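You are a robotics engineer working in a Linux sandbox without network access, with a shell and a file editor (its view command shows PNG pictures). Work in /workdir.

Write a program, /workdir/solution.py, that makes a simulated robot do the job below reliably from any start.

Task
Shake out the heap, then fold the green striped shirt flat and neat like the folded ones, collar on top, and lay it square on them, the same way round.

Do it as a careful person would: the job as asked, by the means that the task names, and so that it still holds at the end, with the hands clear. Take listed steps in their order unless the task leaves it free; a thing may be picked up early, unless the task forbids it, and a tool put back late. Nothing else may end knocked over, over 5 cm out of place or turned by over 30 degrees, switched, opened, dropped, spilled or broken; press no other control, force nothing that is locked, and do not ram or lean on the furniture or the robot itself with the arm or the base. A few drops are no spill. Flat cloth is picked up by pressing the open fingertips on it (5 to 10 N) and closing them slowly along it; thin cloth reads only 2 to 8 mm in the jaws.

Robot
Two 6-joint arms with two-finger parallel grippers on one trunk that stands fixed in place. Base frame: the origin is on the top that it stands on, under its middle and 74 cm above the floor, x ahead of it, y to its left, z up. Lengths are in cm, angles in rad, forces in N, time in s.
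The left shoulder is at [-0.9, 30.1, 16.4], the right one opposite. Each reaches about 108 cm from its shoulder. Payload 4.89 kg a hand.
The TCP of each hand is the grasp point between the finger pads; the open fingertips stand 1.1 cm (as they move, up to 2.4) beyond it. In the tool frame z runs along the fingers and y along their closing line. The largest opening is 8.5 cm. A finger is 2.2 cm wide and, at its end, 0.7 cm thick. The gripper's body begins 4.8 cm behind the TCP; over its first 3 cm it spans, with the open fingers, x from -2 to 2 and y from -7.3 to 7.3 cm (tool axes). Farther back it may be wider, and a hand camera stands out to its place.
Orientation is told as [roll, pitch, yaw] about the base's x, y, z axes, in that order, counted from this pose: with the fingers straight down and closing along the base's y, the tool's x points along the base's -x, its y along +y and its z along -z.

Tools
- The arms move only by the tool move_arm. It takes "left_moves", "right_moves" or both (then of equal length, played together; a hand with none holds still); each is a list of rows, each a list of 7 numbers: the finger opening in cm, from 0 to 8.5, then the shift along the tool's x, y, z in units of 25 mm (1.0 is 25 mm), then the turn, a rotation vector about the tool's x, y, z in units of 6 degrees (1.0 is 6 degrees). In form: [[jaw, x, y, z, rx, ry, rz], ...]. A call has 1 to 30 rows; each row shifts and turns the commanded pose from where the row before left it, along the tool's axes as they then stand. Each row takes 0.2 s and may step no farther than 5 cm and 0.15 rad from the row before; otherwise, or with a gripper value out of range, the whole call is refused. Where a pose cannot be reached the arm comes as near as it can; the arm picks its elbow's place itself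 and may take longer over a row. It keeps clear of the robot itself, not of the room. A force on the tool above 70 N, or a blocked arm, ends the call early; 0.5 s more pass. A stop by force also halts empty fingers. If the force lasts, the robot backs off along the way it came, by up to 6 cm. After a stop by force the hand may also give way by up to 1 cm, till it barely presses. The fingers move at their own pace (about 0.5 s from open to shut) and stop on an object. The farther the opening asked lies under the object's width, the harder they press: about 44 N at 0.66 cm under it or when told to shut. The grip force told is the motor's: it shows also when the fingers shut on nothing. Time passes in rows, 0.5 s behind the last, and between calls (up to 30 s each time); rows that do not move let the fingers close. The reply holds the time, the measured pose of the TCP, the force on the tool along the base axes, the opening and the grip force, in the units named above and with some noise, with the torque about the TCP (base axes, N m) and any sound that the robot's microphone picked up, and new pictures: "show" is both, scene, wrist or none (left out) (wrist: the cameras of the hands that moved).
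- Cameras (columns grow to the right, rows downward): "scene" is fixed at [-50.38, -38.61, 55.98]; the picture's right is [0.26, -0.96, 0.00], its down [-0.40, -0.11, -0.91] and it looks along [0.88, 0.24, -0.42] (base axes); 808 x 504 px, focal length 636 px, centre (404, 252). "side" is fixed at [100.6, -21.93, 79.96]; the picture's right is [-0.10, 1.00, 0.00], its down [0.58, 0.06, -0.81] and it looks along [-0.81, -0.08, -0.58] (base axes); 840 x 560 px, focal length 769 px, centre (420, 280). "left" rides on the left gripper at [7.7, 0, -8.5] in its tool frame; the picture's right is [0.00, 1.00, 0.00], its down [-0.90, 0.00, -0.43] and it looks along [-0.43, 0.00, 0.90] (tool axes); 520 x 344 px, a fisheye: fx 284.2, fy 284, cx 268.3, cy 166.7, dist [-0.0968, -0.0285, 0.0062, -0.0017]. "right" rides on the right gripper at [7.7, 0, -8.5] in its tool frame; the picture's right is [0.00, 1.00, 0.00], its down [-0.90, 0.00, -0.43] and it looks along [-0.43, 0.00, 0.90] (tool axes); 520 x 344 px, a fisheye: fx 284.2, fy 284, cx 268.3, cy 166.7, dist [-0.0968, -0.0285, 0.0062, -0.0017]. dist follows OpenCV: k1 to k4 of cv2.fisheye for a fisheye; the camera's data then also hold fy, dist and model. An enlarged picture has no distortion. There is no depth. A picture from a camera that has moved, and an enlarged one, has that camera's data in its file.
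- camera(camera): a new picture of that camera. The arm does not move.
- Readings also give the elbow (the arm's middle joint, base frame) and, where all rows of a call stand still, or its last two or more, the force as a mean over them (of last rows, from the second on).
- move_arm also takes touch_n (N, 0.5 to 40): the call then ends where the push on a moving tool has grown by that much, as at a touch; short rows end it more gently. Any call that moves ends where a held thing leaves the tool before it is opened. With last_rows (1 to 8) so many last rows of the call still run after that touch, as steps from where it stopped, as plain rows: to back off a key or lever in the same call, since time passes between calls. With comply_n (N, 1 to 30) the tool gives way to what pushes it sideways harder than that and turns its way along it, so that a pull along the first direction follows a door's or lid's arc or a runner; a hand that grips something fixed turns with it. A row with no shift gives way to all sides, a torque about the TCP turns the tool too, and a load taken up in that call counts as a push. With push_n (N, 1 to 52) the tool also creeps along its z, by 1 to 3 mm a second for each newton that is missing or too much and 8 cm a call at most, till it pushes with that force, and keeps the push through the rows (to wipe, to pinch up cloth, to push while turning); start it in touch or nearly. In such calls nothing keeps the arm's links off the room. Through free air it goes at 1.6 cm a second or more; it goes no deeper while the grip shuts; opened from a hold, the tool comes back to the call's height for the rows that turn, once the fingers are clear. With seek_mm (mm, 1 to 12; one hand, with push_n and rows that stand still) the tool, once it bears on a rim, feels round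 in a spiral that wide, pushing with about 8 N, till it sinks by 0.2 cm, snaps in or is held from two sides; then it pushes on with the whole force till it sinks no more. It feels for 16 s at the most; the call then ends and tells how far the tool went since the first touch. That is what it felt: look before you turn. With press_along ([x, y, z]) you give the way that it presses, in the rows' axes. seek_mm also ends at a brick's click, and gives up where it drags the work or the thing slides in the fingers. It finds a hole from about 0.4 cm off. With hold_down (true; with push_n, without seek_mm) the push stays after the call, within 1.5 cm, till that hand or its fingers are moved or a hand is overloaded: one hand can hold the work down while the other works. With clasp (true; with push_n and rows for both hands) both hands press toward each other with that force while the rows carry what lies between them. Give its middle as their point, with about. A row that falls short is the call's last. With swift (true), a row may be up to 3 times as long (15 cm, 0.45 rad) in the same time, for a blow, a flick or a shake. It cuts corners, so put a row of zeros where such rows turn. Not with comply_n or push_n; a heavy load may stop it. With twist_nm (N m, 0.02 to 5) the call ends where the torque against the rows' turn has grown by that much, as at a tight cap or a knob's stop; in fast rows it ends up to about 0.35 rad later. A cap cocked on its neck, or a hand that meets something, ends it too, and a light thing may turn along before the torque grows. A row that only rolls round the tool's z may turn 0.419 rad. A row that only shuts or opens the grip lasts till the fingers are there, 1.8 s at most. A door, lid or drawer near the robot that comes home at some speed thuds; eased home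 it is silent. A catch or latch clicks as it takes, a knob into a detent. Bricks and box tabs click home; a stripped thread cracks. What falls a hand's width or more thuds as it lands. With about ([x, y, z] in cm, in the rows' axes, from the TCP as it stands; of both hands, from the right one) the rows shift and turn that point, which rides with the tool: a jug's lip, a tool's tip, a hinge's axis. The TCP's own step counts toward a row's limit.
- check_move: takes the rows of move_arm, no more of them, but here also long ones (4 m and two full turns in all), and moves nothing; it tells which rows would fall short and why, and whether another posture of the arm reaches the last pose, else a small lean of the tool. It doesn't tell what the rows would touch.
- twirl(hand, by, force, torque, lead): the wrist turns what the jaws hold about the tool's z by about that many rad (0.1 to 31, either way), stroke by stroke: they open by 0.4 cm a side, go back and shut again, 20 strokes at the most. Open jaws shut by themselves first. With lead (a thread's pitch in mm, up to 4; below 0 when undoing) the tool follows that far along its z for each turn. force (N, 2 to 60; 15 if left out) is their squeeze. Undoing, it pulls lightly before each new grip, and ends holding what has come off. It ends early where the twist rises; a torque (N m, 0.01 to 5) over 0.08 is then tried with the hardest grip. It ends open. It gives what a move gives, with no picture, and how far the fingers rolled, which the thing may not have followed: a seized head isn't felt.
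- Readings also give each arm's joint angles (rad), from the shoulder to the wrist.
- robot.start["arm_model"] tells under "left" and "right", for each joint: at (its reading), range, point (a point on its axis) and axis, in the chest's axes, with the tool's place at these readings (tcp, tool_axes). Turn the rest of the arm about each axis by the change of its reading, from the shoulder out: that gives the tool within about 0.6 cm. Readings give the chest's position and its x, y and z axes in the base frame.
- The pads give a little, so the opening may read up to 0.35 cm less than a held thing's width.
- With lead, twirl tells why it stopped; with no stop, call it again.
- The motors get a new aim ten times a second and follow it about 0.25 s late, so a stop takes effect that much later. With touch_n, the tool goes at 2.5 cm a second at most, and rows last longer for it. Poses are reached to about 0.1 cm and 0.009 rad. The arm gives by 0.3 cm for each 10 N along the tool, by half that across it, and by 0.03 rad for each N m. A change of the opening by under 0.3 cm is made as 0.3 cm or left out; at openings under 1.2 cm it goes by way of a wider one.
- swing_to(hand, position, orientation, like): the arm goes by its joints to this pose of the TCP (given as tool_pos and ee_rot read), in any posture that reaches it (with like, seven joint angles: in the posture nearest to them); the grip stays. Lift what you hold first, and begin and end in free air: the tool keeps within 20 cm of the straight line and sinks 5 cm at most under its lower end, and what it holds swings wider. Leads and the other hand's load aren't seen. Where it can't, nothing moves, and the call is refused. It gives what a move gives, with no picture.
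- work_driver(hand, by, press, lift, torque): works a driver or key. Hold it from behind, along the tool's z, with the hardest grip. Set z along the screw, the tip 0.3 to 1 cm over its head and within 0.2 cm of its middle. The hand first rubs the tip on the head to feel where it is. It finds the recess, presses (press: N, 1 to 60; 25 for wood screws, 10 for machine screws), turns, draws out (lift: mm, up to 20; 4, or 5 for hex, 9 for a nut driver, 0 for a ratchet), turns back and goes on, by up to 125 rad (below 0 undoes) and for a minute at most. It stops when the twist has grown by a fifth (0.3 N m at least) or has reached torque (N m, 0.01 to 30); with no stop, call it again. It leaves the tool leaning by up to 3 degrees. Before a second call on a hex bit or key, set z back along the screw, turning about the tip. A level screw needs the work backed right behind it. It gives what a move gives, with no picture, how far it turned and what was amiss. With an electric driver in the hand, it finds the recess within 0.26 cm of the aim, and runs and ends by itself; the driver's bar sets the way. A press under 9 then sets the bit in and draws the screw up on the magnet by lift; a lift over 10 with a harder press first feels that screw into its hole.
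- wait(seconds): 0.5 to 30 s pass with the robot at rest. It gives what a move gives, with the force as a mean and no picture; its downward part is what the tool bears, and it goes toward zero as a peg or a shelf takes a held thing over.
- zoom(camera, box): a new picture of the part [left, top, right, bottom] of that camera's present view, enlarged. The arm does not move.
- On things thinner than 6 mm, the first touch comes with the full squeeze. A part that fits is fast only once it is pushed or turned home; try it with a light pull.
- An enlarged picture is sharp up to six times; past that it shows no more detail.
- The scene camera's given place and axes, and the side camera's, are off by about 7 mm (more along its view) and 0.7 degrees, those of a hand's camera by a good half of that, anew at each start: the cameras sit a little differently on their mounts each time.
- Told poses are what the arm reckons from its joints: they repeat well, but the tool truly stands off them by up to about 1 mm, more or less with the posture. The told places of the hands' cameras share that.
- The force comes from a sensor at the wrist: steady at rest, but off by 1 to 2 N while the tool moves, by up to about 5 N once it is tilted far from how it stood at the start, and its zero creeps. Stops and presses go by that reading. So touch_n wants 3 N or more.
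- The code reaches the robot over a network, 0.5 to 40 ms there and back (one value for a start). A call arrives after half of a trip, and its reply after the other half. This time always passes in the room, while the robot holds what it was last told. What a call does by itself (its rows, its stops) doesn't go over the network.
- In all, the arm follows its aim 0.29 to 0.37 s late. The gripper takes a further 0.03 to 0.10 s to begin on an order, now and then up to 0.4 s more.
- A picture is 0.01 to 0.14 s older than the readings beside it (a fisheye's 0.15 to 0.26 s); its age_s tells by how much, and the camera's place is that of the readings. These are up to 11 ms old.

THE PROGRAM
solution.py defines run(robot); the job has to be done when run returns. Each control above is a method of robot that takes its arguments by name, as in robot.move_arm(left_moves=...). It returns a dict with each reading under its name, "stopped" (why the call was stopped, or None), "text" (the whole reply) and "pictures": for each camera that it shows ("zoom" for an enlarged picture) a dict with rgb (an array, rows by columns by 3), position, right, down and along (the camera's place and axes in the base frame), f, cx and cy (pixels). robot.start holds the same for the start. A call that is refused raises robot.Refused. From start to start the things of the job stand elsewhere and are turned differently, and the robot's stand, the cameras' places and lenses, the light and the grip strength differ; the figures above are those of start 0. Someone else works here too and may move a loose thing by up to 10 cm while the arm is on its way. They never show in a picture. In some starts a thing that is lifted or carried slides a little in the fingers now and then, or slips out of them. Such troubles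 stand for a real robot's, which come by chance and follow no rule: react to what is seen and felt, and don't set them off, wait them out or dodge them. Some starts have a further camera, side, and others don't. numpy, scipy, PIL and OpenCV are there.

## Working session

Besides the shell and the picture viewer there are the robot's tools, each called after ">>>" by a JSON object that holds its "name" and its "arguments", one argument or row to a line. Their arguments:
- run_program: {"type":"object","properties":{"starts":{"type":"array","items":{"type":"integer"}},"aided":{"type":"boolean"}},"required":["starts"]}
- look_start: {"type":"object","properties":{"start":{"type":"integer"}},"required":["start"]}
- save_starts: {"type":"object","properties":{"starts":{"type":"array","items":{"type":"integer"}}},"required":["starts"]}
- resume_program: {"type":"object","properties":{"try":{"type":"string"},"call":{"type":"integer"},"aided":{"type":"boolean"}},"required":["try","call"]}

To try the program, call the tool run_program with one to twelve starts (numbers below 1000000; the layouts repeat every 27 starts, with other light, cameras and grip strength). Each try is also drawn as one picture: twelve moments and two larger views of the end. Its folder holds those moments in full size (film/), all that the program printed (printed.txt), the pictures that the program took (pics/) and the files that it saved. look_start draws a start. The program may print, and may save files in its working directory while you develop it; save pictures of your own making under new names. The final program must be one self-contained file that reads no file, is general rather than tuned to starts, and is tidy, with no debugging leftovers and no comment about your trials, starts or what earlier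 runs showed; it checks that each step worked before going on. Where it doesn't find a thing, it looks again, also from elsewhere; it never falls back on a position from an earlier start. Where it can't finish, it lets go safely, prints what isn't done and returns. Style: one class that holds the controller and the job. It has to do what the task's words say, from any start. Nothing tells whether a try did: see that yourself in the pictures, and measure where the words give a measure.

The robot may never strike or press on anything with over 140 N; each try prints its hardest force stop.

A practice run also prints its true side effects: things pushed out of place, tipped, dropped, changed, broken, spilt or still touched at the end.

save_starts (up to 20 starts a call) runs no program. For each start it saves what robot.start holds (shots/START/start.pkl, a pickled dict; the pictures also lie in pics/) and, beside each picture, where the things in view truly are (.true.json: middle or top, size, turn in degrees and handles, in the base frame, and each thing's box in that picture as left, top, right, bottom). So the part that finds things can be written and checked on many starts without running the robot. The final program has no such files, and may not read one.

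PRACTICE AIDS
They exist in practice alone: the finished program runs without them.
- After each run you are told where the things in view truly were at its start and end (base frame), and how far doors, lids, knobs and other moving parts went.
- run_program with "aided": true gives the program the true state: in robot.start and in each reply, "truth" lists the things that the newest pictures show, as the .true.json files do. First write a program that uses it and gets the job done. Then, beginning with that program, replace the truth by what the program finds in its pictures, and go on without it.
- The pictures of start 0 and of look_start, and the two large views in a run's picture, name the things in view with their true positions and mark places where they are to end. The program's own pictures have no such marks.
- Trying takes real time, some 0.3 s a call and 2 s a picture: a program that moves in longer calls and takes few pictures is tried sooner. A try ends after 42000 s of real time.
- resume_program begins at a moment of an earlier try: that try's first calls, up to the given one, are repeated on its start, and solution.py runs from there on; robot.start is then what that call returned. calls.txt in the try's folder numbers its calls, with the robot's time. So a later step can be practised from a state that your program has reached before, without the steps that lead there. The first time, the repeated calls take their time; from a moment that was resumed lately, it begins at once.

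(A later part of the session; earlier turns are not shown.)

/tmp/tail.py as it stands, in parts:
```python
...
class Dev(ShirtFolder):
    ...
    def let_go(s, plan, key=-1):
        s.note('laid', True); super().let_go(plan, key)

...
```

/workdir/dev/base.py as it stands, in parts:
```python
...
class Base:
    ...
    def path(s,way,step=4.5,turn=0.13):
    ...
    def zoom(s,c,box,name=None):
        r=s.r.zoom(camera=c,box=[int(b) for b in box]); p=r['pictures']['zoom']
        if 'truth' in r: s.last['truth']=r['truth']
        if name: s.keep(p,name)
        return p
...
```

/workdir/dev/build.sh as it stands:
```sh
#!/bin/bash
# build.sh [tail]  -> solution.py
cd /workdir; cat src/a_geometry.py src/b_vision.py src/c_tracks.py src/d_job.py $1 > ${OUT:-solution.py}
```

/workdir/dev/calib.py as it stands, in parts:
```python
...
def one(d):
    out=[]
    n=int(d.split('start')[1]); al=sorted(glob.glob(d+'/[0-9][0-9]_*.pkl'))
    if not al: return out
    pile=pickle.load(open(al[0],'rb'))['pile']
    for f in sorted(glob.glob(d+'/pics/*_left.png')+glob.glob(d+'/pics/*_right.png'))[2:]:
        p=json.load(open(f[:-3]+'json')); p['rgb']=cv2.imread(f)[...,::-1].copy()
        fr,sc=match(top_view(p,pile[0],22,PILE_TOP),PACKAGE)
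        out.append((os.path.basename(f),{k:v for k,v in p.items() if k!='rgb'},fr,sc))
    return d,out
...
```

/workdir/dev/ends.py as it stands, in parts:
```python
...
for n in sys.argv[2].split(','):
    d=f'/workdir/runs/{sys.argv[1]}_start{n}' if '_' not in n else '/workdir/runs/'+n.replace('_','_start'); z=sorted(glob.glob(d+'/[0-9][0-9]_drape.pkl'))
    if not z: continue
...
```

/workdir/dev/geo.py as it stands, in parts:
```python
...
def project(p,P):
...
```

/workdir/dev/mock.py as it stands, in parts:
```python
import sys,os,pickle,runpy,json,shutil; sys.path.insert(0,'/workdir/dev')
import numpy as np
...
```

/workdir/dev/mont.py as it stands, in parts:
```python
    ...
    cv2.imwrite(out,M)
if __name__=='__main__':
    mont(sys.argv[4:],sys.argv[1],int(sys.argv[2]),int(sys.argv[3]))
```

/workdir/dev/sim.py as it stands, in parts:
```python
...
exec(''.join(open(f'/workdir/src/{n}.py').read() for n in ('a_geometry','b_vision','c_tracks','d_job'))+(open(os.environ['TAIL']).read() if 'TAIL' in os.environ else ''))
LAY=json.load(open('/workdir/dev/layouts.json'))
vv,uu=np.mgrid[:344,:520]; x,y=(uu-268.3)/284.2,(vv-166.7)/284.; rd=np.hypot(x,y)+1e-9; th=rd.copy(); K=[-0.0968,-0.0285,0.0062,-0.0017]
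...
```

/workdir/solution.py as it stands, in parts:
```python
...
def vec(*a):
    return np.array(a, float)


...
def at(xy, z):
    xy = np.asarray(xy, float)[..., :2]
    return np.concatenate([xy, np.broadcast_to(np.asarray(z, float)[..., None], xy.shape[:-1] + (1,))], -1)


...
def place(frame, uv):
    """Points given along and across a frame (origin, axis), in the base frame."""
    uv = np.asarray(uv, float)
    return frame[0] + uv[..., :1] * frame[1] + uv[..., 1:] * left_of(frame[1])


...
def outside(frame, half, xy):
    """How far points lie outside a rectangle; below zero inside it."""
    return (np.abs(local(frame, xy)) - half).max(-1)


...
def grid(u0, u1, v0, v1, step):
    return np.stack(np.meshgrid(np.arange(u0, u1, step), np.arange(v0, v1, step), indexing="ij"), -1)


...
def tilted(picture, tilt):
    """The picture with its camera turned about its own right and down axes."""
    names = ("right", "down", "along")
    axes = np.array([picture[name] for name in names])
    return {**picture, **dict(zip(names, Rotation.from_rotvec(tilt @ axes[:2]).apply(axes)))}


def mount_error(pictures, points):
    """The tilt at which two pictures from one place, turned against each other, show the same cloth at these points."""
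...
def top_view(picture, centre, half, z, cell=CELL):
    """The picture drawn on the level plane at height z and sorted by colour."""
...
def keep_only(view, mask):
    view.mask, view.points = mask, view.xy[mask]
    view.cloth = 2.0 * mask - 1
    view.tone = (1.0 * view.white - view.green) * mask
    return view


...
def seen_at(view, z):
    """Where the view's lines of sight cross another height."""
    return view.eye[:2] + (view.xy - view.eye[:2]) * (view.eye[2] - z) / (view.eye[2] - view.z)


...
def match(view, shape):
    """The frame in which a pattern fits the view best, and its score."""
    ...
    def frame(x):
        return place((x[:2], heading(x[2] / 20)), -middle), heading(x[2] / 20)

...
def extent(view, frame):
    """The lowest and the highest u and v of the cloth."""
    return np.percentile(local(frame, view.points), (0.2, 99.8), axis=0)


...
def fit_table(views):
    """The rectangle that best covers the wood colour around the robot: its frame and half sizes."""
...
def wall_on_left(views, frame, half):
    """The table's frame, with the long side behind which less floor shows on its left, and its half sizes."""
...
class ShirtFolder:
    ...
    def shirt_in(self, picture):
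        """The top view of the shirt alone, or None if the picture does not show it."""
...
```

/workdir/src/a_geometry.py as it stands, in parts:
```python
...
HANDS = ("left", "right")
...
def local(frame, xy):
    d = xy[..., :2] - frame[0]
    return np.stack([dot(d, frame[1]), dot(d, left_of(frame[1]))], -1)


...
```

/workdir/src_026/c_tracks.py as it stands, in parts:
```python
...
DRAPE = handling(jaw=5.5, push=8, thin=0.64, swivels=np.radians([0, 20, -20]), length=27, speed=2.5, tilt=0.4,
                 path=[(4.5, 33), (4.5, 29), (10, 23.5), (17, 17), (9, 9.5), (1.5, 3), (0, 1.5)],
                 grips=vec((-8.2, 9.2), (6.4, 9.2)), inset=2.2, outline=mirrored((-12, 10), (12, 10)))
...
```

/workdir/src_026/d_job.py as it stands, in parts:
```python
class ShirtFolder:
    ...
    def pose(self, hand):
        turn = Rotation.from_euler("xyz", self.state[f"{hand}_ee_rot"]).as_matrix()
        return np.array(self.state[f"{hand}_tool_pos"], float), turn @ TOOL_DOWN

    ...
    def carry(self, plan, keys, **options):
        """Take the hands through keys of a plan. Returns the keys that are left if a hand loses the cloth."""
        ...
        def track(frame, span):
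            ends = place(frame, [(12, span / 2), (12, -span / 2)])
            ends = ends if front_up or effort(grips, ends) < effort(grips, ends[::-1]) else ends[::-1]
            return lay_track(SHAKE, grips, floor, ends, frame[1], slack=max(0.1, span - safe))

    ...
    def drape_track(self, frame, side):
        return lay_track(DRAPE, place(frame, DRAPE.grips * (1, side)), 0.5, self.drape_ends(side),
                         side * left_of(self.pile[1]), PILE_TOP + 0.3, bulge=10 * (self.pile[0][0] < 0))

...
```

View /workdir/runs/026_start200/film.png

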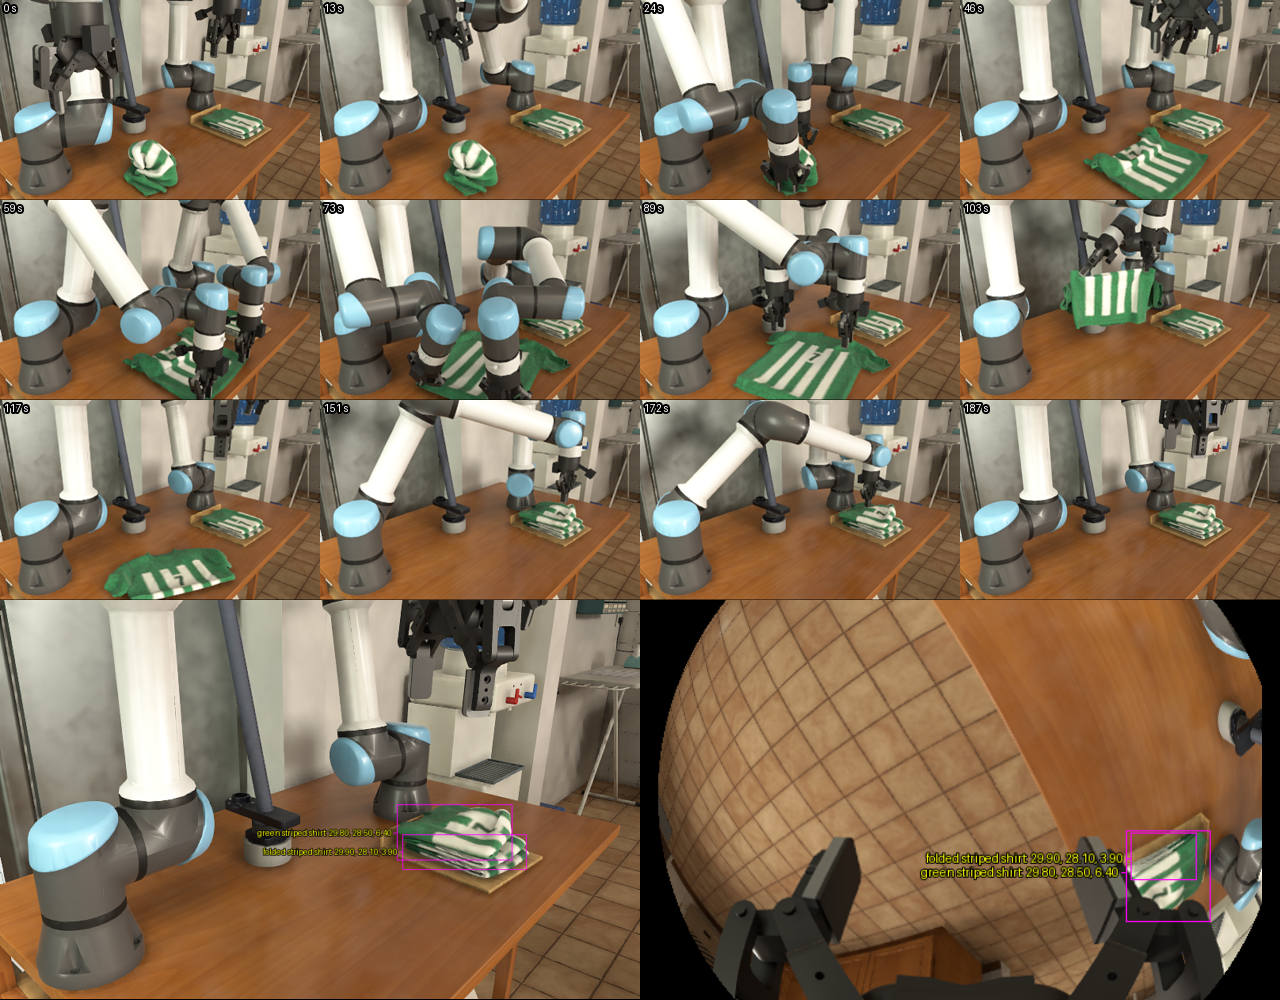

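```bash
cd /workdir; cat runs/026_start200/pics/086_left.json; python - <<'E'
import json
L=json.load(open('dev/layouts.json')); print(L['11'])
from PIL import Image
print(Image.open('runs/026_start200/film/11_187s.png').size)
E
cat dev/geo.py | head -40
```

```text
{"position": [30.03, 28.1, 57.98], "right": [0.4984, 0.867, -0.0021], "down": [0.8523, -0.4896, 0.1842], "along": [0.1586, -0.0936, -0.9829], "f": 284.2, "cx": 268.3, "cy": 166.7, "fy": 284.0, "dist": [-0.0968, -0.0285, 0.0062, -0.0017], "model": "fisheye", "age_s": 0.187}{'pile': [[29.9, 28.1], 86.0], 'heap': {'name': 'green striped shirt', 'centre': [26.9, -17.9, 3.2], 'corners': [[16.9, -13.7, 0.2], [34.2, -27.8, 0.3], [37.1, -22.8, 0.4], [22.0, -6.2, 0.9]], 'top_z': 11.1, 'own_corners': [[34.9, -17.4, 0.1], [27.6, -18.2, 0.1], [21.9, -8.1, 0.1], [32.5, -25.6, 0.1]], 'lies_open': 0.2, 'neck': [18.5, -15.8, 0.5]}, 'table': [[14.0, 12.0], [1.0, 0.0], [37.0, 59.0]], 'seen_pile': [[29.74477773401332, 28.060590822749358], [-0.9981140731279932, 0.06138645635518657]], 'fixed': 1, 'wall': [-1.0, -0.0]}
(640, 400)
import numpy as np,cv2
def project(p,P):
    d=np.asarray(P,float)-np.asarray(p['position'])
    x=d@np.asarray(p['right']);y=d@np.asarray(p['down']);z=d@np.asarray(p['along'])
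    if p.get('model')=='fisheye':
        r=np.hypot(x,y)+1e-9;t=np.arctan2(r,z);k=p['dist'];t2=t*t
        td=t*(1+t2*(k[0]+t2*(k[1]+t2*(k[2]+t2*k[3]))))
        u=p['cx']+p['f']*td*x/r;v=p['cy']+p['fy']*td*y/r
        bad=t>1.2
    else:
        bad=z<1;z=np.where(bad,1,z)
        u=p['cx']+p['f']*x/z;v=p['cy']+p.get('fy',p['f'])*y/z
    return np.stack([np.where(bad,-1e3,u),np.where(bad,-1e3,v)],-1)
def ortho(p,x0=-60,x1=100,y0=-90,y1=90,res=0.4,z=0):
    # up = +x, left = +y
    X,Y=np.meshgrid(np.arange(x1,x0,-res),np.arange(y1,y0,-res),indexing='ij')
    uv=project(p,np.stack([X,Y,np.full_like(X,z)],-1)).astype(np.float32)
    return cv2.remap(p['rgb'],uv[...,0],uv[...,1],cv2.INTER_LINEAR)
```

```bash
cd /workdir; cat > dev/final.py <<'E'
import sys,glob,json; sys.path.insert(0,'/workdir/dev')
from geo import *
# final.py RUN n1,n2 out: last wrist picture rectified (red: pile, blue: +2.5 cm) over a crop of the last film moment
L=json.load(open('/workdir/dev/layouts.json')); S=420; cols=[]
for n in sys.argv[2].split(','):
    d=f'/workdir/runs/{sys.argv[1]}_start{n}'; f=sorted(glob.glob(d+'/pics/*_left.png')+glob.glob(d+'/pics/*_right.png'))[-1]
    p=json.load(open(f[:-3]+'json')); p['rgb']=cv2.imread(f); c,y=L[str(int(n)%27)]['pile']; c=np.array(c); y=np.radians(y+90); a=np.array([np.cos(y),np.sin(y)]); b=np.array([-a[1],a[0]])
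    g=np.linspace(17,-17,S); XY=c+g[:,None,None]*a+g[None,:,None]*b
    uv=project(p,np.concatenate([XY,np.full((S,S,1),7.0)],-1)).astype(np.float32); top=cv2.remap(p['rgb'],uv[...,0],uv[...,1],cv2.INTER_CUBIC)
    for m,col in((0,(0,0,255)),(2.5,(255,0,0))): cv2.rectangle(top,(int((17-9.45-m)*S/34),int((17-11.45-m)*S/34)),(int((17+9.45+m)*S/34),int((17+11.45+m)*S/34)),col,1)
    cv2.putText(top,n,(4,16),0,.6,(0,255,255),1)
    im=cv2.imread(sorted(glob.glob(d+'/film/*.png'))[-1]); q=json.load(open(d+'/pics/000_scene.json')); P=np.r_[c,5]; u,v=project(q,P); s=im.shape[1]/808; u,v=u*s,v*s
    k=s*q['f']*19/np.linalg.norm(np.array(q['position'])-P); h=S/2
    side=cv2.warpAffine(im,np.array([[h/k,0,h-u*h/k],[0,h/k,h*.7-v*h/k]]),(S,int(S*.7)),flags=cv2.INTER_CUBIC)
    cols.append(np.vstack([top,side]))
while len(cols)%3: cols.append(0*cols[0])
cv2.imwrite(sys.argv[3],np.vstack([np.hstack(cols[i:i+3]) for i in range(0,len(cols),3)]),[1,90])
E
python dev/final.py 026 200,201,202,203,204,205 /tmp/f.jpg
```

```text
Traceback (most recent call last):
  File "/workdir/dev/final.py", line 7, in <module>
    p=json.load(open(f[:-3]+'json')); p['rgb']=cv2.imread(f); c,y=L[str(int(n)%27)]['pile']; c=np.array(c); y=np.radians(y+90); a=np.array([np.cos(y),np.sin(y)]); b=np.array([-a[1],a[0]])
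                                                              ^^^
TypeError: cannot unpack non-iterable NoneType object
```

View /tmp/f.jpg

```text
The path /tmp/f.jpg does not exist. Please provide a valid path.
```

```bash
cd /workdir; python - <<'E'
import json
L=json.load(open('dev/layouts.json'))
print({k:v['pile'] for k,v in L.items()})
new={12:[[19.4,18.8],89.0],14:[[17.3,14.3],117.0],15:[[25.0,5.3],130.0],16:[[21.6,8.5],135.0],13:[[22.0,-19.0],-95.0]}
for k,v in new.items(): L[str(k)]['true_pile']=v
json.dump(L,open('dev/layouts.json','w'))
s=open('dev/final.py').read()
s=s.replace("c,y=L[str(int(n)%27)]['pile'];","l=L[str(int(n)%27)]; c,y=l.get('true_pile') or l['pile'] or (l['seen_pile'][0],np.degrees(np.arctan2(*l['seen_pile'][1][::-1]))-90);")
open('dev/final.py','w').write(s)
E
python dev/final.py 026 200,201,202,203,204,205 /tmp/f.jpg
```

```text
{'0': [[40.4, 11.9], 54.0], '1': None, '2': [[22.4, -19.5], -100.0], '3': None, '4': None, '5': [[19.3, 20.4], 105.0], '6': [[32.2, 24.4], 83.0], '7': [[44.5, 9.6], 69.0], '8': None, '9': None, '10': [[24.6, 13.2], 122.0], '11': [[29.9, 28.1], 86.0], '12': [[19.4, 18.8], 89.0], '13': [[22.0, -19.0], -95.0], '14': None, '15': [[25.0, 5.3], 130.0], '16': [[21.6, 8.5], 135.0], '17': [[24.2, -19.7], -111.0], '18': None, '19': [[22.4, 17.8], 66.0], '20': None, '21': None, '22': None, '23': [[29.5, 23.5], 93.0], '24': None, '25': [[16.6, 13.6], 140.0], '26': [[30.5, 25.3], 106.0]}
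```

View /tmp/f.jpg

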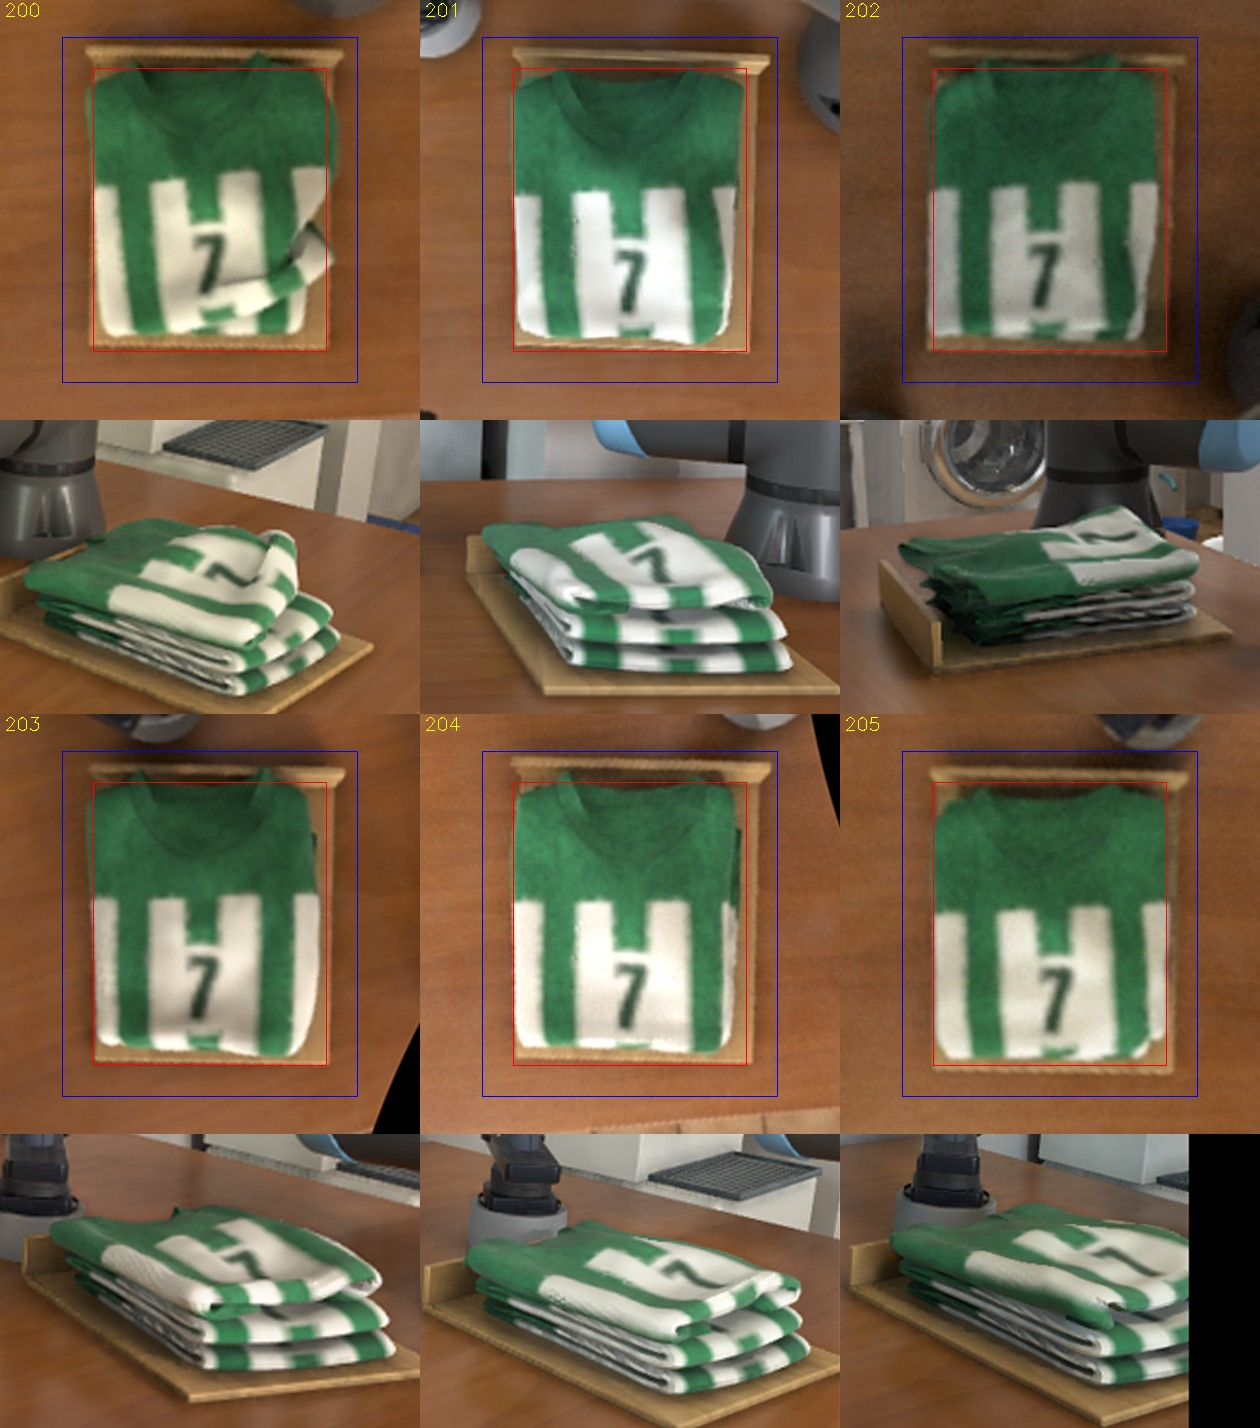

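```bash
cd /workdir; cut -c1-200 runs/026_start200/calls.txt | tail -36; python - <<'E'
import cv2,numpy as np,glob
fs=sorted(glob.glob('runs/026_start200/film/*.png'))[-4:]
ims=[cv2.resize(cv2.imread(f)[140:330,380:640],None,fx=2.4,fy=2.4,interpolation=cv2.INTER_CUBIC) for f in fs[1:]]
ims.insert(0,cv2.resize(cv2.imread('runs/026_start200/pics/055_left.png'),ims[0].shape[1::-1]))
cv2.imwrite('/tmp/f.jpg',np.vstack([np.hstack(ims[:2]),np.hstack(ims[2:])]),[1,90])
E
```

```text
28 79.3 s move_arm
29 79.3 s camera
30 89.3 s move_arm
31 93.8 s move_arm
32 95.3 s move_arm
33 96.8 s move_arm
34 99.2 s move_arm
35 103.2 s move_arm
36 107.2 s move_arm
37 110.0 s move_arm
38 113.2 s move_arm
39 113.2 s camera
40 117.4 s move_arm
41 117.4 s camera
42 122.7 s move_arm
43 128.2 s move_arm
44 129.7 s move_arm
45 131.2 s move_arm
46 133.3 s move_arm
47 138.8 s move_arm
48 143.6 s move_arm
49 145.5 s move_arm
50 150.5 s move_arm
51 155.2 s move_arm
52 156.5 s move_arm
53 158.7 s move_arm
54 163.3 s move_arm
55 164.7 s move_arm
56 167.0 s move_arm
57 171.7 s move_arm
58 173.0 s move_arm
59 176.3 s move_arm
60 181.0 s move_arm
61 182.3 s move_arm
62 187.3 s move_arm
63 187.3 s camera
```

View /tmp/f.jpg

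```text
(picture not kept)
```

```bash
cd /workdir; cat > dev/offline.py <<'E'
import sys,glob,json,pickle; sys.path.insert(0,'/workdir')
import numpy as np, cv2
import importlib.util
spec=importlib.util.spec_from_file_location('S','/tmp/final.py'); S=importlib.util.module_from_spec(spec); spec.loader.exec_module(S)
def pics(d):
    out=[]
    for f in sorted(glob.glob(d+'/pics/*_left.png')+glob.glob(d+'/pics/*_right.png'))[2:]:
        p=json.load(open(f[:-3]+'json')); p['rgb']=cv2.imread(f)[...,::-1].copy(); p['hand']=f.split('_')[-1][:-4]; p['file']=f; out.append(p)
    return out
def state(d):
    """table, pile, tilts and corrected pictures of an unaided try"""
    P=pics(d); views=[S.top_view(p,S.MIDDLE,90,0,1.0) for p in P[:2]]
    s=object.__new__(S.ShirtFolder); s.table=S.wall_on_left(views,*S.fit_table(views))
    s.pile=max((S.match(S.top_view(p,S.vec(25,0),55,S.PILE_TOP,.5),S.PACKAGE) for p in P[:2]),key=lambda f:f[1])[0]
    tilt={}; out=[]
    for a,b in zip(P[2:],P[3:]):
        if a['hand']==b['hand'] and a['hand'] not in tilt and np.linalg.norm(np.subtract(a['position'],b['position']))<1:
            tilt[a['hand']]=S.mount_error([a,b],S.at(np.array(a['position'][:2])+S.grid(-30,30,-30,30,.4),0).reshape(-1,3))
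    P=[S.tilted(p,tilt[p['hand']]) if tilt.get(p['hand']) is not None else p for p in P]
    return s,P,tilt
if __name__=='__main__':
    s,P,tilt=state(sys.argv[1]); print(tilt,[p['file'][-12:] for p in P])
    v=s.shirt_in(P[-3]); h,sc=S.match(v,S.HALVED); frame=S.place(h,(S.extent(v,h)[:,0].mean(),0)),h[1]
    view=S.top_view(P[-2],s.pile[0],36,S.PILE_TOP); S.keep_only(view,view.mask&(S.outside(frame,S.vec(12,20),S.seen_at(view,1.0))>0)); pile,ps=S.match(view,S.PACKAGE)
    r=lambda a:np.round(a,3).tolist()
    print(sc,ps); print('STATE=',dict(table=[r(s.table[0][0]),r(s.table[0][1]),r(s.table[1])],pile=[r(pile[0]),r(pile[1])],frame=[r(frame[0]),r(frame[1])]))
E
cp solution.py /tmp/final.py; python dev/offline.py runs/026_start200; cat runs/026_start200/pics/000_side.json
```

```text
{'left': array([-0.00717755,  0.01270992])} ['002_left.png', '03_right.png', '006_left.png', '009_left.png', '026_left.png', '041_left.png', '055_left.png', '058_left.png', '086_left.png']
0.9288493151019939 0.9198059443853517
STATE= {'table': [[12.0, 11.0], [-0.0, 1.0], [59.0, 38.0]], 'pile': [[29.946, 28.061], [-0.998, 0.058]], 'frame': [[32.088, -13.254], [-0.877, 0.481]]}
{"position": [120.72, -22.7, 76.95], "right": [-0.0203, 0.9998, 0.0], "down": [0.4912, 0.01, -0.871], "along": [-0.8708, -0.0177, -0.4913], "f": 769.3, "cx": 420.0, "cy": 280.0, "age_s": 0.131}
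```

```bash
cd /workdir; cat > dev/exp_tail.py <<'E'


import json, os, time
class Exp(ShirtFolder):
    n = 0
    def shot(s, tag, r=24, z=12):
        out = []
        for cam in ('side', 'scene'):
            if cam not in CAMS: continue
            u, v = project(CAMS[cam], at(s.pile[0], z)); k = CAMS[cam]['f'] * r / np.linalg.norm(np.array(CAMS[cam]['position']) - at(s.pile[0], z))
            W, H = 2 * CAMS[cam]['cx'], 2 * CAMS[cam]['cy']; u, v = np.clip(u, k, W - k), np.clip(v, k, H - k)
            rep = s.robot.zoom(camera=cam, box=[int(u - k), int(v - k), int(u + k), int(v + k)])
            out.append(cv2.resize(rep['pictures']['zoom']['rgb'][..., ::-1], (420, 420), interpolation=cv2.INTER_AREA))
            t = next((t for t in rep.get('truth') or [] if t['name'].startswith('green')), None)
            if not BOTH: break
        im = np.vstack(out); cv2.putText(im, tag, (4, 18), 0, .6, (0, 255, 255), 2); s.n += 1; cv2.imwrite(f'x{s.n:02d}.jpg', im)
        print(tag, [(local(s.pile, s.pose(h)[0]).round(1).tolist(), round(s.pose(h)[0][2], 1), s.state[h + '_width']) for h in HANDS], t and t['top_z'])

def run(robot):
    s = Exp(robot); s.table = (vec(*STATE['table'][0]), vec(*STATE['table'][1])), vec(*STATE['table'][2]); s.pile = tuple(map(np.array, STATE['pile'])); frame = tuple(map(np.array, STATE['frame']))
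    s.jaw = dict.fromkeys(HANDS, 0)
    plan = min(filter(None, (s.plan(s.drape_track(frame, side)) for side in (1, -1))), key=lambda plan: plan.cost)
    k = plan.track.hang
    for h, w in plan.ways.items():
        print(h, 'off', (w.p[k] - s.pose(h)[0]).round(1), Rotation.from_matrix(w.R[k].T @ s.pose(h)[1]).magnitude().round(2))
        print(np.c_[local(s.pile, w.p[k:]), w.p[k:, 2], local((0, s.pile[1]), -w.R[k:, :, 2]), local((0, s.pile[1]), w.R[k:, :, 1])].round(2))
    s.shot('hang', 30, 20)
    for i in range(k + 1, len(plan.track.points) - 1):
        s.carry(plan, [i], step=DRAPE.speed)
        if i > k + 2: s.shot(f'key {i - k}')
    s.let_go(plan); s.shot('free')
E
cat > /tmp/head.py <<E


STATE= {'table': [[12.0, 11.0], [-0.0, 1.0], [59.0, 38.0]], 'pile': [[29.946, 28.061], [-0.998, 0.058]], 'frame': [[32.088, -13.254], [-0.877, 0.481]]}
CAMS={'side':$(cat runs/026_start200/pics/000_side.json),'scene':$(cat runs/026_start200/pics/000_scene.json)}
BOTH=True
E
cat /tmp/head.py dev/exp_tail.py > /tmp/tail.py; bash dev/build.sh /tmp/tail.py; python -c "import solution"
```

```text
(no output)
```

>>> {"name": "resume_program", "arguments": {
  "try": "026_start200",
  "call": 47,
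  "aided": true
}}

```text
start 200: the program crashed; ended at 139 s after 0 calls; force stops 0; side effects: fs shirt is still touched; picture: runs/027_start200/film.png
truly, at the start (base frame, cm): green striped shirt middle [26.9, -17.9, 3.2], its own corners (two of the hem, then the upper outer ends) [[34.9, -17.4, 0.1], [27.6, -18.2, 0.1], [21.9, -8.1, 0.1], [32.5, -25.6, 0.1]], the middle of its top edge [18.5, -15.8, 0.5], 20% lying open; folded striped shirt middle [29.9, 28.1, 3.9], turned 86.0 degrees
truly, at the end (base frame, cm): green striped shirt middle [29.8, 26.9, 27.8], its own corners (two of the hem, then the upper outer ends) [[21.0, 26.1, 33.8], [19.3, 26.4, 15.6], [26.5, 31.3, 8.1], [29.5, 22.8, 27.0]], the middle of its top edge [18.5, 26.4, 32.1], 13% lying open; folded striped shirt middle [29.9, 28.1, 3.9], turned 86.0 degrees; folded striped shirt middle [30.5, 28.6, 1.8], turned 84.0 degrees; shirt board middle [29.8, 28.6, 2.3], turned 85.0 degrees
Traceback (most recent call last):
  File "solution.py", line 1263, in run
    print(h, 'off', (w.p[k] - s.pose(h)[0]).round(1), Rotation.from_matrix(w.R[k].T @ s.pose(h)[1]).magnitude().round(2))
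                                                      ^^^^^^^^^^^^^^^^^^^^^^^^^^^^^^^^^^^^^^^^^^^^^^^^^^^^^^^^^^^^^^^
AttributeError: 'float' object has no attribute 'round'
```

```bash
cd /workdir; sed -i 's/Rotation.from_matrix(w.R\[k\].T @ s.pose(h)\[1\]).magnitude().round(2)/round(Rotation.from_matrix(w.R[k].T @ s.pose(h)[1]).magnitude(), 2)/' dev/exp_tail.py; cat /tmp/head.py dev/exp_tail.py > /tmp/tail.py; bash dev/build.sh /tmp/tail.py
```

```text
(no output)
```

>>> {"name": "resume_program", "arguments": {
  "try": "026_start200",
  "call": 47,
  "aided": true
}}

```text
start 200: the program ran to its end; ended at 150 s after 19 calls; force stops 0; side effects: none; picture: runs/028_start200/film.png
truly, at the start (base frame, cm): green striped shirt middle [26.9, -17.9, 3.2], its own corners (two of the hem, then the upper outer ends) [[34.9, -17.4, 0.1], [27.6, -18.2, 0.1], [21.9, -8.1, 0.1], [32.5, -25.6, 0.1]], the middle of its top edge [18.5, -15.8, 0.5], 20% lying open; folded striped shirt middle [29.9, 28.1, 3.9], turned 86.0 degrees
truly, at the end (base frame, cm): green striped shirt middle [30.1, 28.5, 6.3], its own corners (two of the hem, then the upper outer ends) [[20.8, 25.6, 5.3], [20.8, 31.6, 5.3], [27.7, 27.8, 6.0], [29.8, 29.9, 7.0]], the middle of its top edge [18.9, 28.6, 5.1], 28% lying open; folded striped shirt middle [30.0, 28.1, 3.9], turned 86.0 degrees; folded striped shirt middle [30.5, 28.6, 1.8], turned 84.0 degrees; shirt board middle [29.8, 28.6, 2.3], turned 85.0 degrees
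right off [-0.2 -0.1  0.7] 0.0
[[-8.88  3.03 40.29 -0.5   0.22  0.    0.97]
 [-8.88  3.03 36.29 -0.5   0.22  0.    0.97]
 [-8.88 -2.47 30.79 -0.5   0.22  0.    0.97]
 [-8.88 -8.97 24.08 -0.5   0.43  0.    0.87]
 [-8.88 -0.97 16.58 -0.5   0.43  0.    0.87]
 [-8.88  6.53 10.08 -0.5   0.43  0.    0.87]
 [-8.88  8.02  8.58 -0.5   0.43  0.    0.87]
 [-8.88  8.02 16.58 -0.5   0.43  0.    0.87]]
left off [-0.2  0.2  0.3] 0.01
[[ 6.28  4.12 39.92 -0.26  0.68 -0.   -0.71]
 [ 6.28  4.12 35.92 -0.26  0.68 -0.   -0.71]
 [ 6.28 -1.01 29.95 -0.26  0.84 -0.   -0.5 ]
 [ 6.28 -8.01 23.45 -0.26  0.84 -0.   -0.5 ]
 [ 6.28 -0.38 16.42 -0.26  0.68 -0.   -0.71]
 [ 6.28  6.64 10.29 -0.26  0.48 -0.   -0.87]
 [ 6.28  8.14  8.79 -0.26  0.48 -0.   -0.87]
 [ 6.28  8.14 16.79 -0.26  0.48 -0.   -0.87]]
hang [([6.1, 4.3], np.float64(39.6), 0.8), ([-9.0, 2.9], np.float64(39.6), 0.8)] 40.1
key 3 [([6.3, -8.0], np.float64(23.5), 0.8), ([-8.8, -9.0], np.float64(24.2), 0.76)] 24.4
key 4 [([6.2, -0.3], np.float64(16.4), 0.8), ([-8.9, -0.9], np.float64(16.5), 0.76)] 16.9
key 5 [([6.3, 6.7], np.float64(10.4), 0.8), ([-8.8, 6.5], np.float64(10.1), 0.76)] 10.8
key 6 [([6.2, 8.1], np.float64(8.8), 0.8), ([-8.9, 8.0], np.float64(8.6), 0.8)] 9.3
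free [([6.4, 8.1], np.float64(16.7), 2.6), ([-8.9, 8.0], np.float64(16.5), 2.6)] 9.0
```

```bash
cd /workdir; cat > dev/xs.py <<'E'
import sys,glob,cv2,numpy as np
rows=[np.hstack([cv2.imread(f) for f in sorted(glob.glob(f'/workdir/runs/{r}/x*.jpg'))]) for r in sys.argv[2:]]
W=max(r.shape[1] for r in rows); im=np.vstack([np.pad(r,((0,0),(0,W-r.shape[1]),(0,0))) for r in rows]); k=min(1,1900/W)
cv2.imwrite(sys.argv[1],cv2.resize(im,None,fx=k,fy=k,interpolation=cv2.INTER_AREA),[1,88])
E
python dev/xs.py /tmp/f.jpg 028_start200
```

```text
(no output)
```

View /tmp/f.jpg

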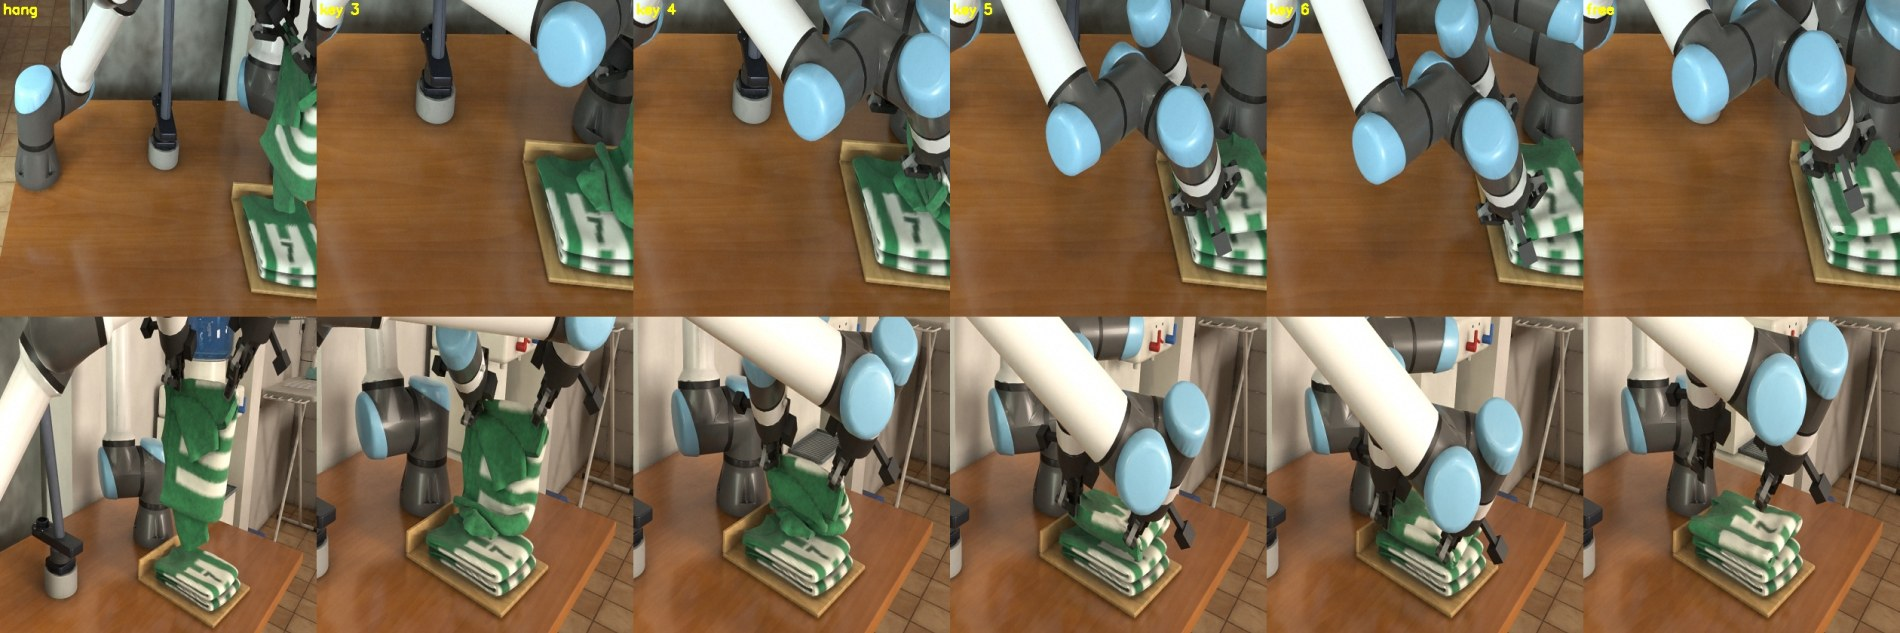

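```bash
cd /workdir; ls runs/028_start200/pics | head -30; python - <<'E'
import cv2,numpy as np,glob
fs=sorted(glob.glob('runs/028_start200/pics/*zoom.png')); print([cv2.imread(f).shape for f in fs[:2]])
ims=[cv2.resize(cv2.imread(fs[i]),(620,620),interpolation=cv2.INTER_AREA) for i in (0,1,3,5,10,11)]
cv2.imwrite('/tmp/f.jpg',np.vstack([np.hstack(ims[:3]),np.hstack(ims[3:])]),[1,88])
E
```

```text
068_zoom.json
068_zoom.png
069_zoom.json
069_zoom.png
074_zoom.json
074_zoom.png
075_zoom.json
075_zoom.png
077_zoom.json
077_zoom.png
078_zoom.json
078_zoom.png
080_zoom.json
080_zoom.png
081_zoom.json
081_zoom.png
083_zoom.json
083_zoom.png
084_zoom.json
084_zoom.png
087_zoom.json
087_zoom.png
088_zoom.json
088_zoom.png
[(560, 840, 3), (504, 808, 3)]
```

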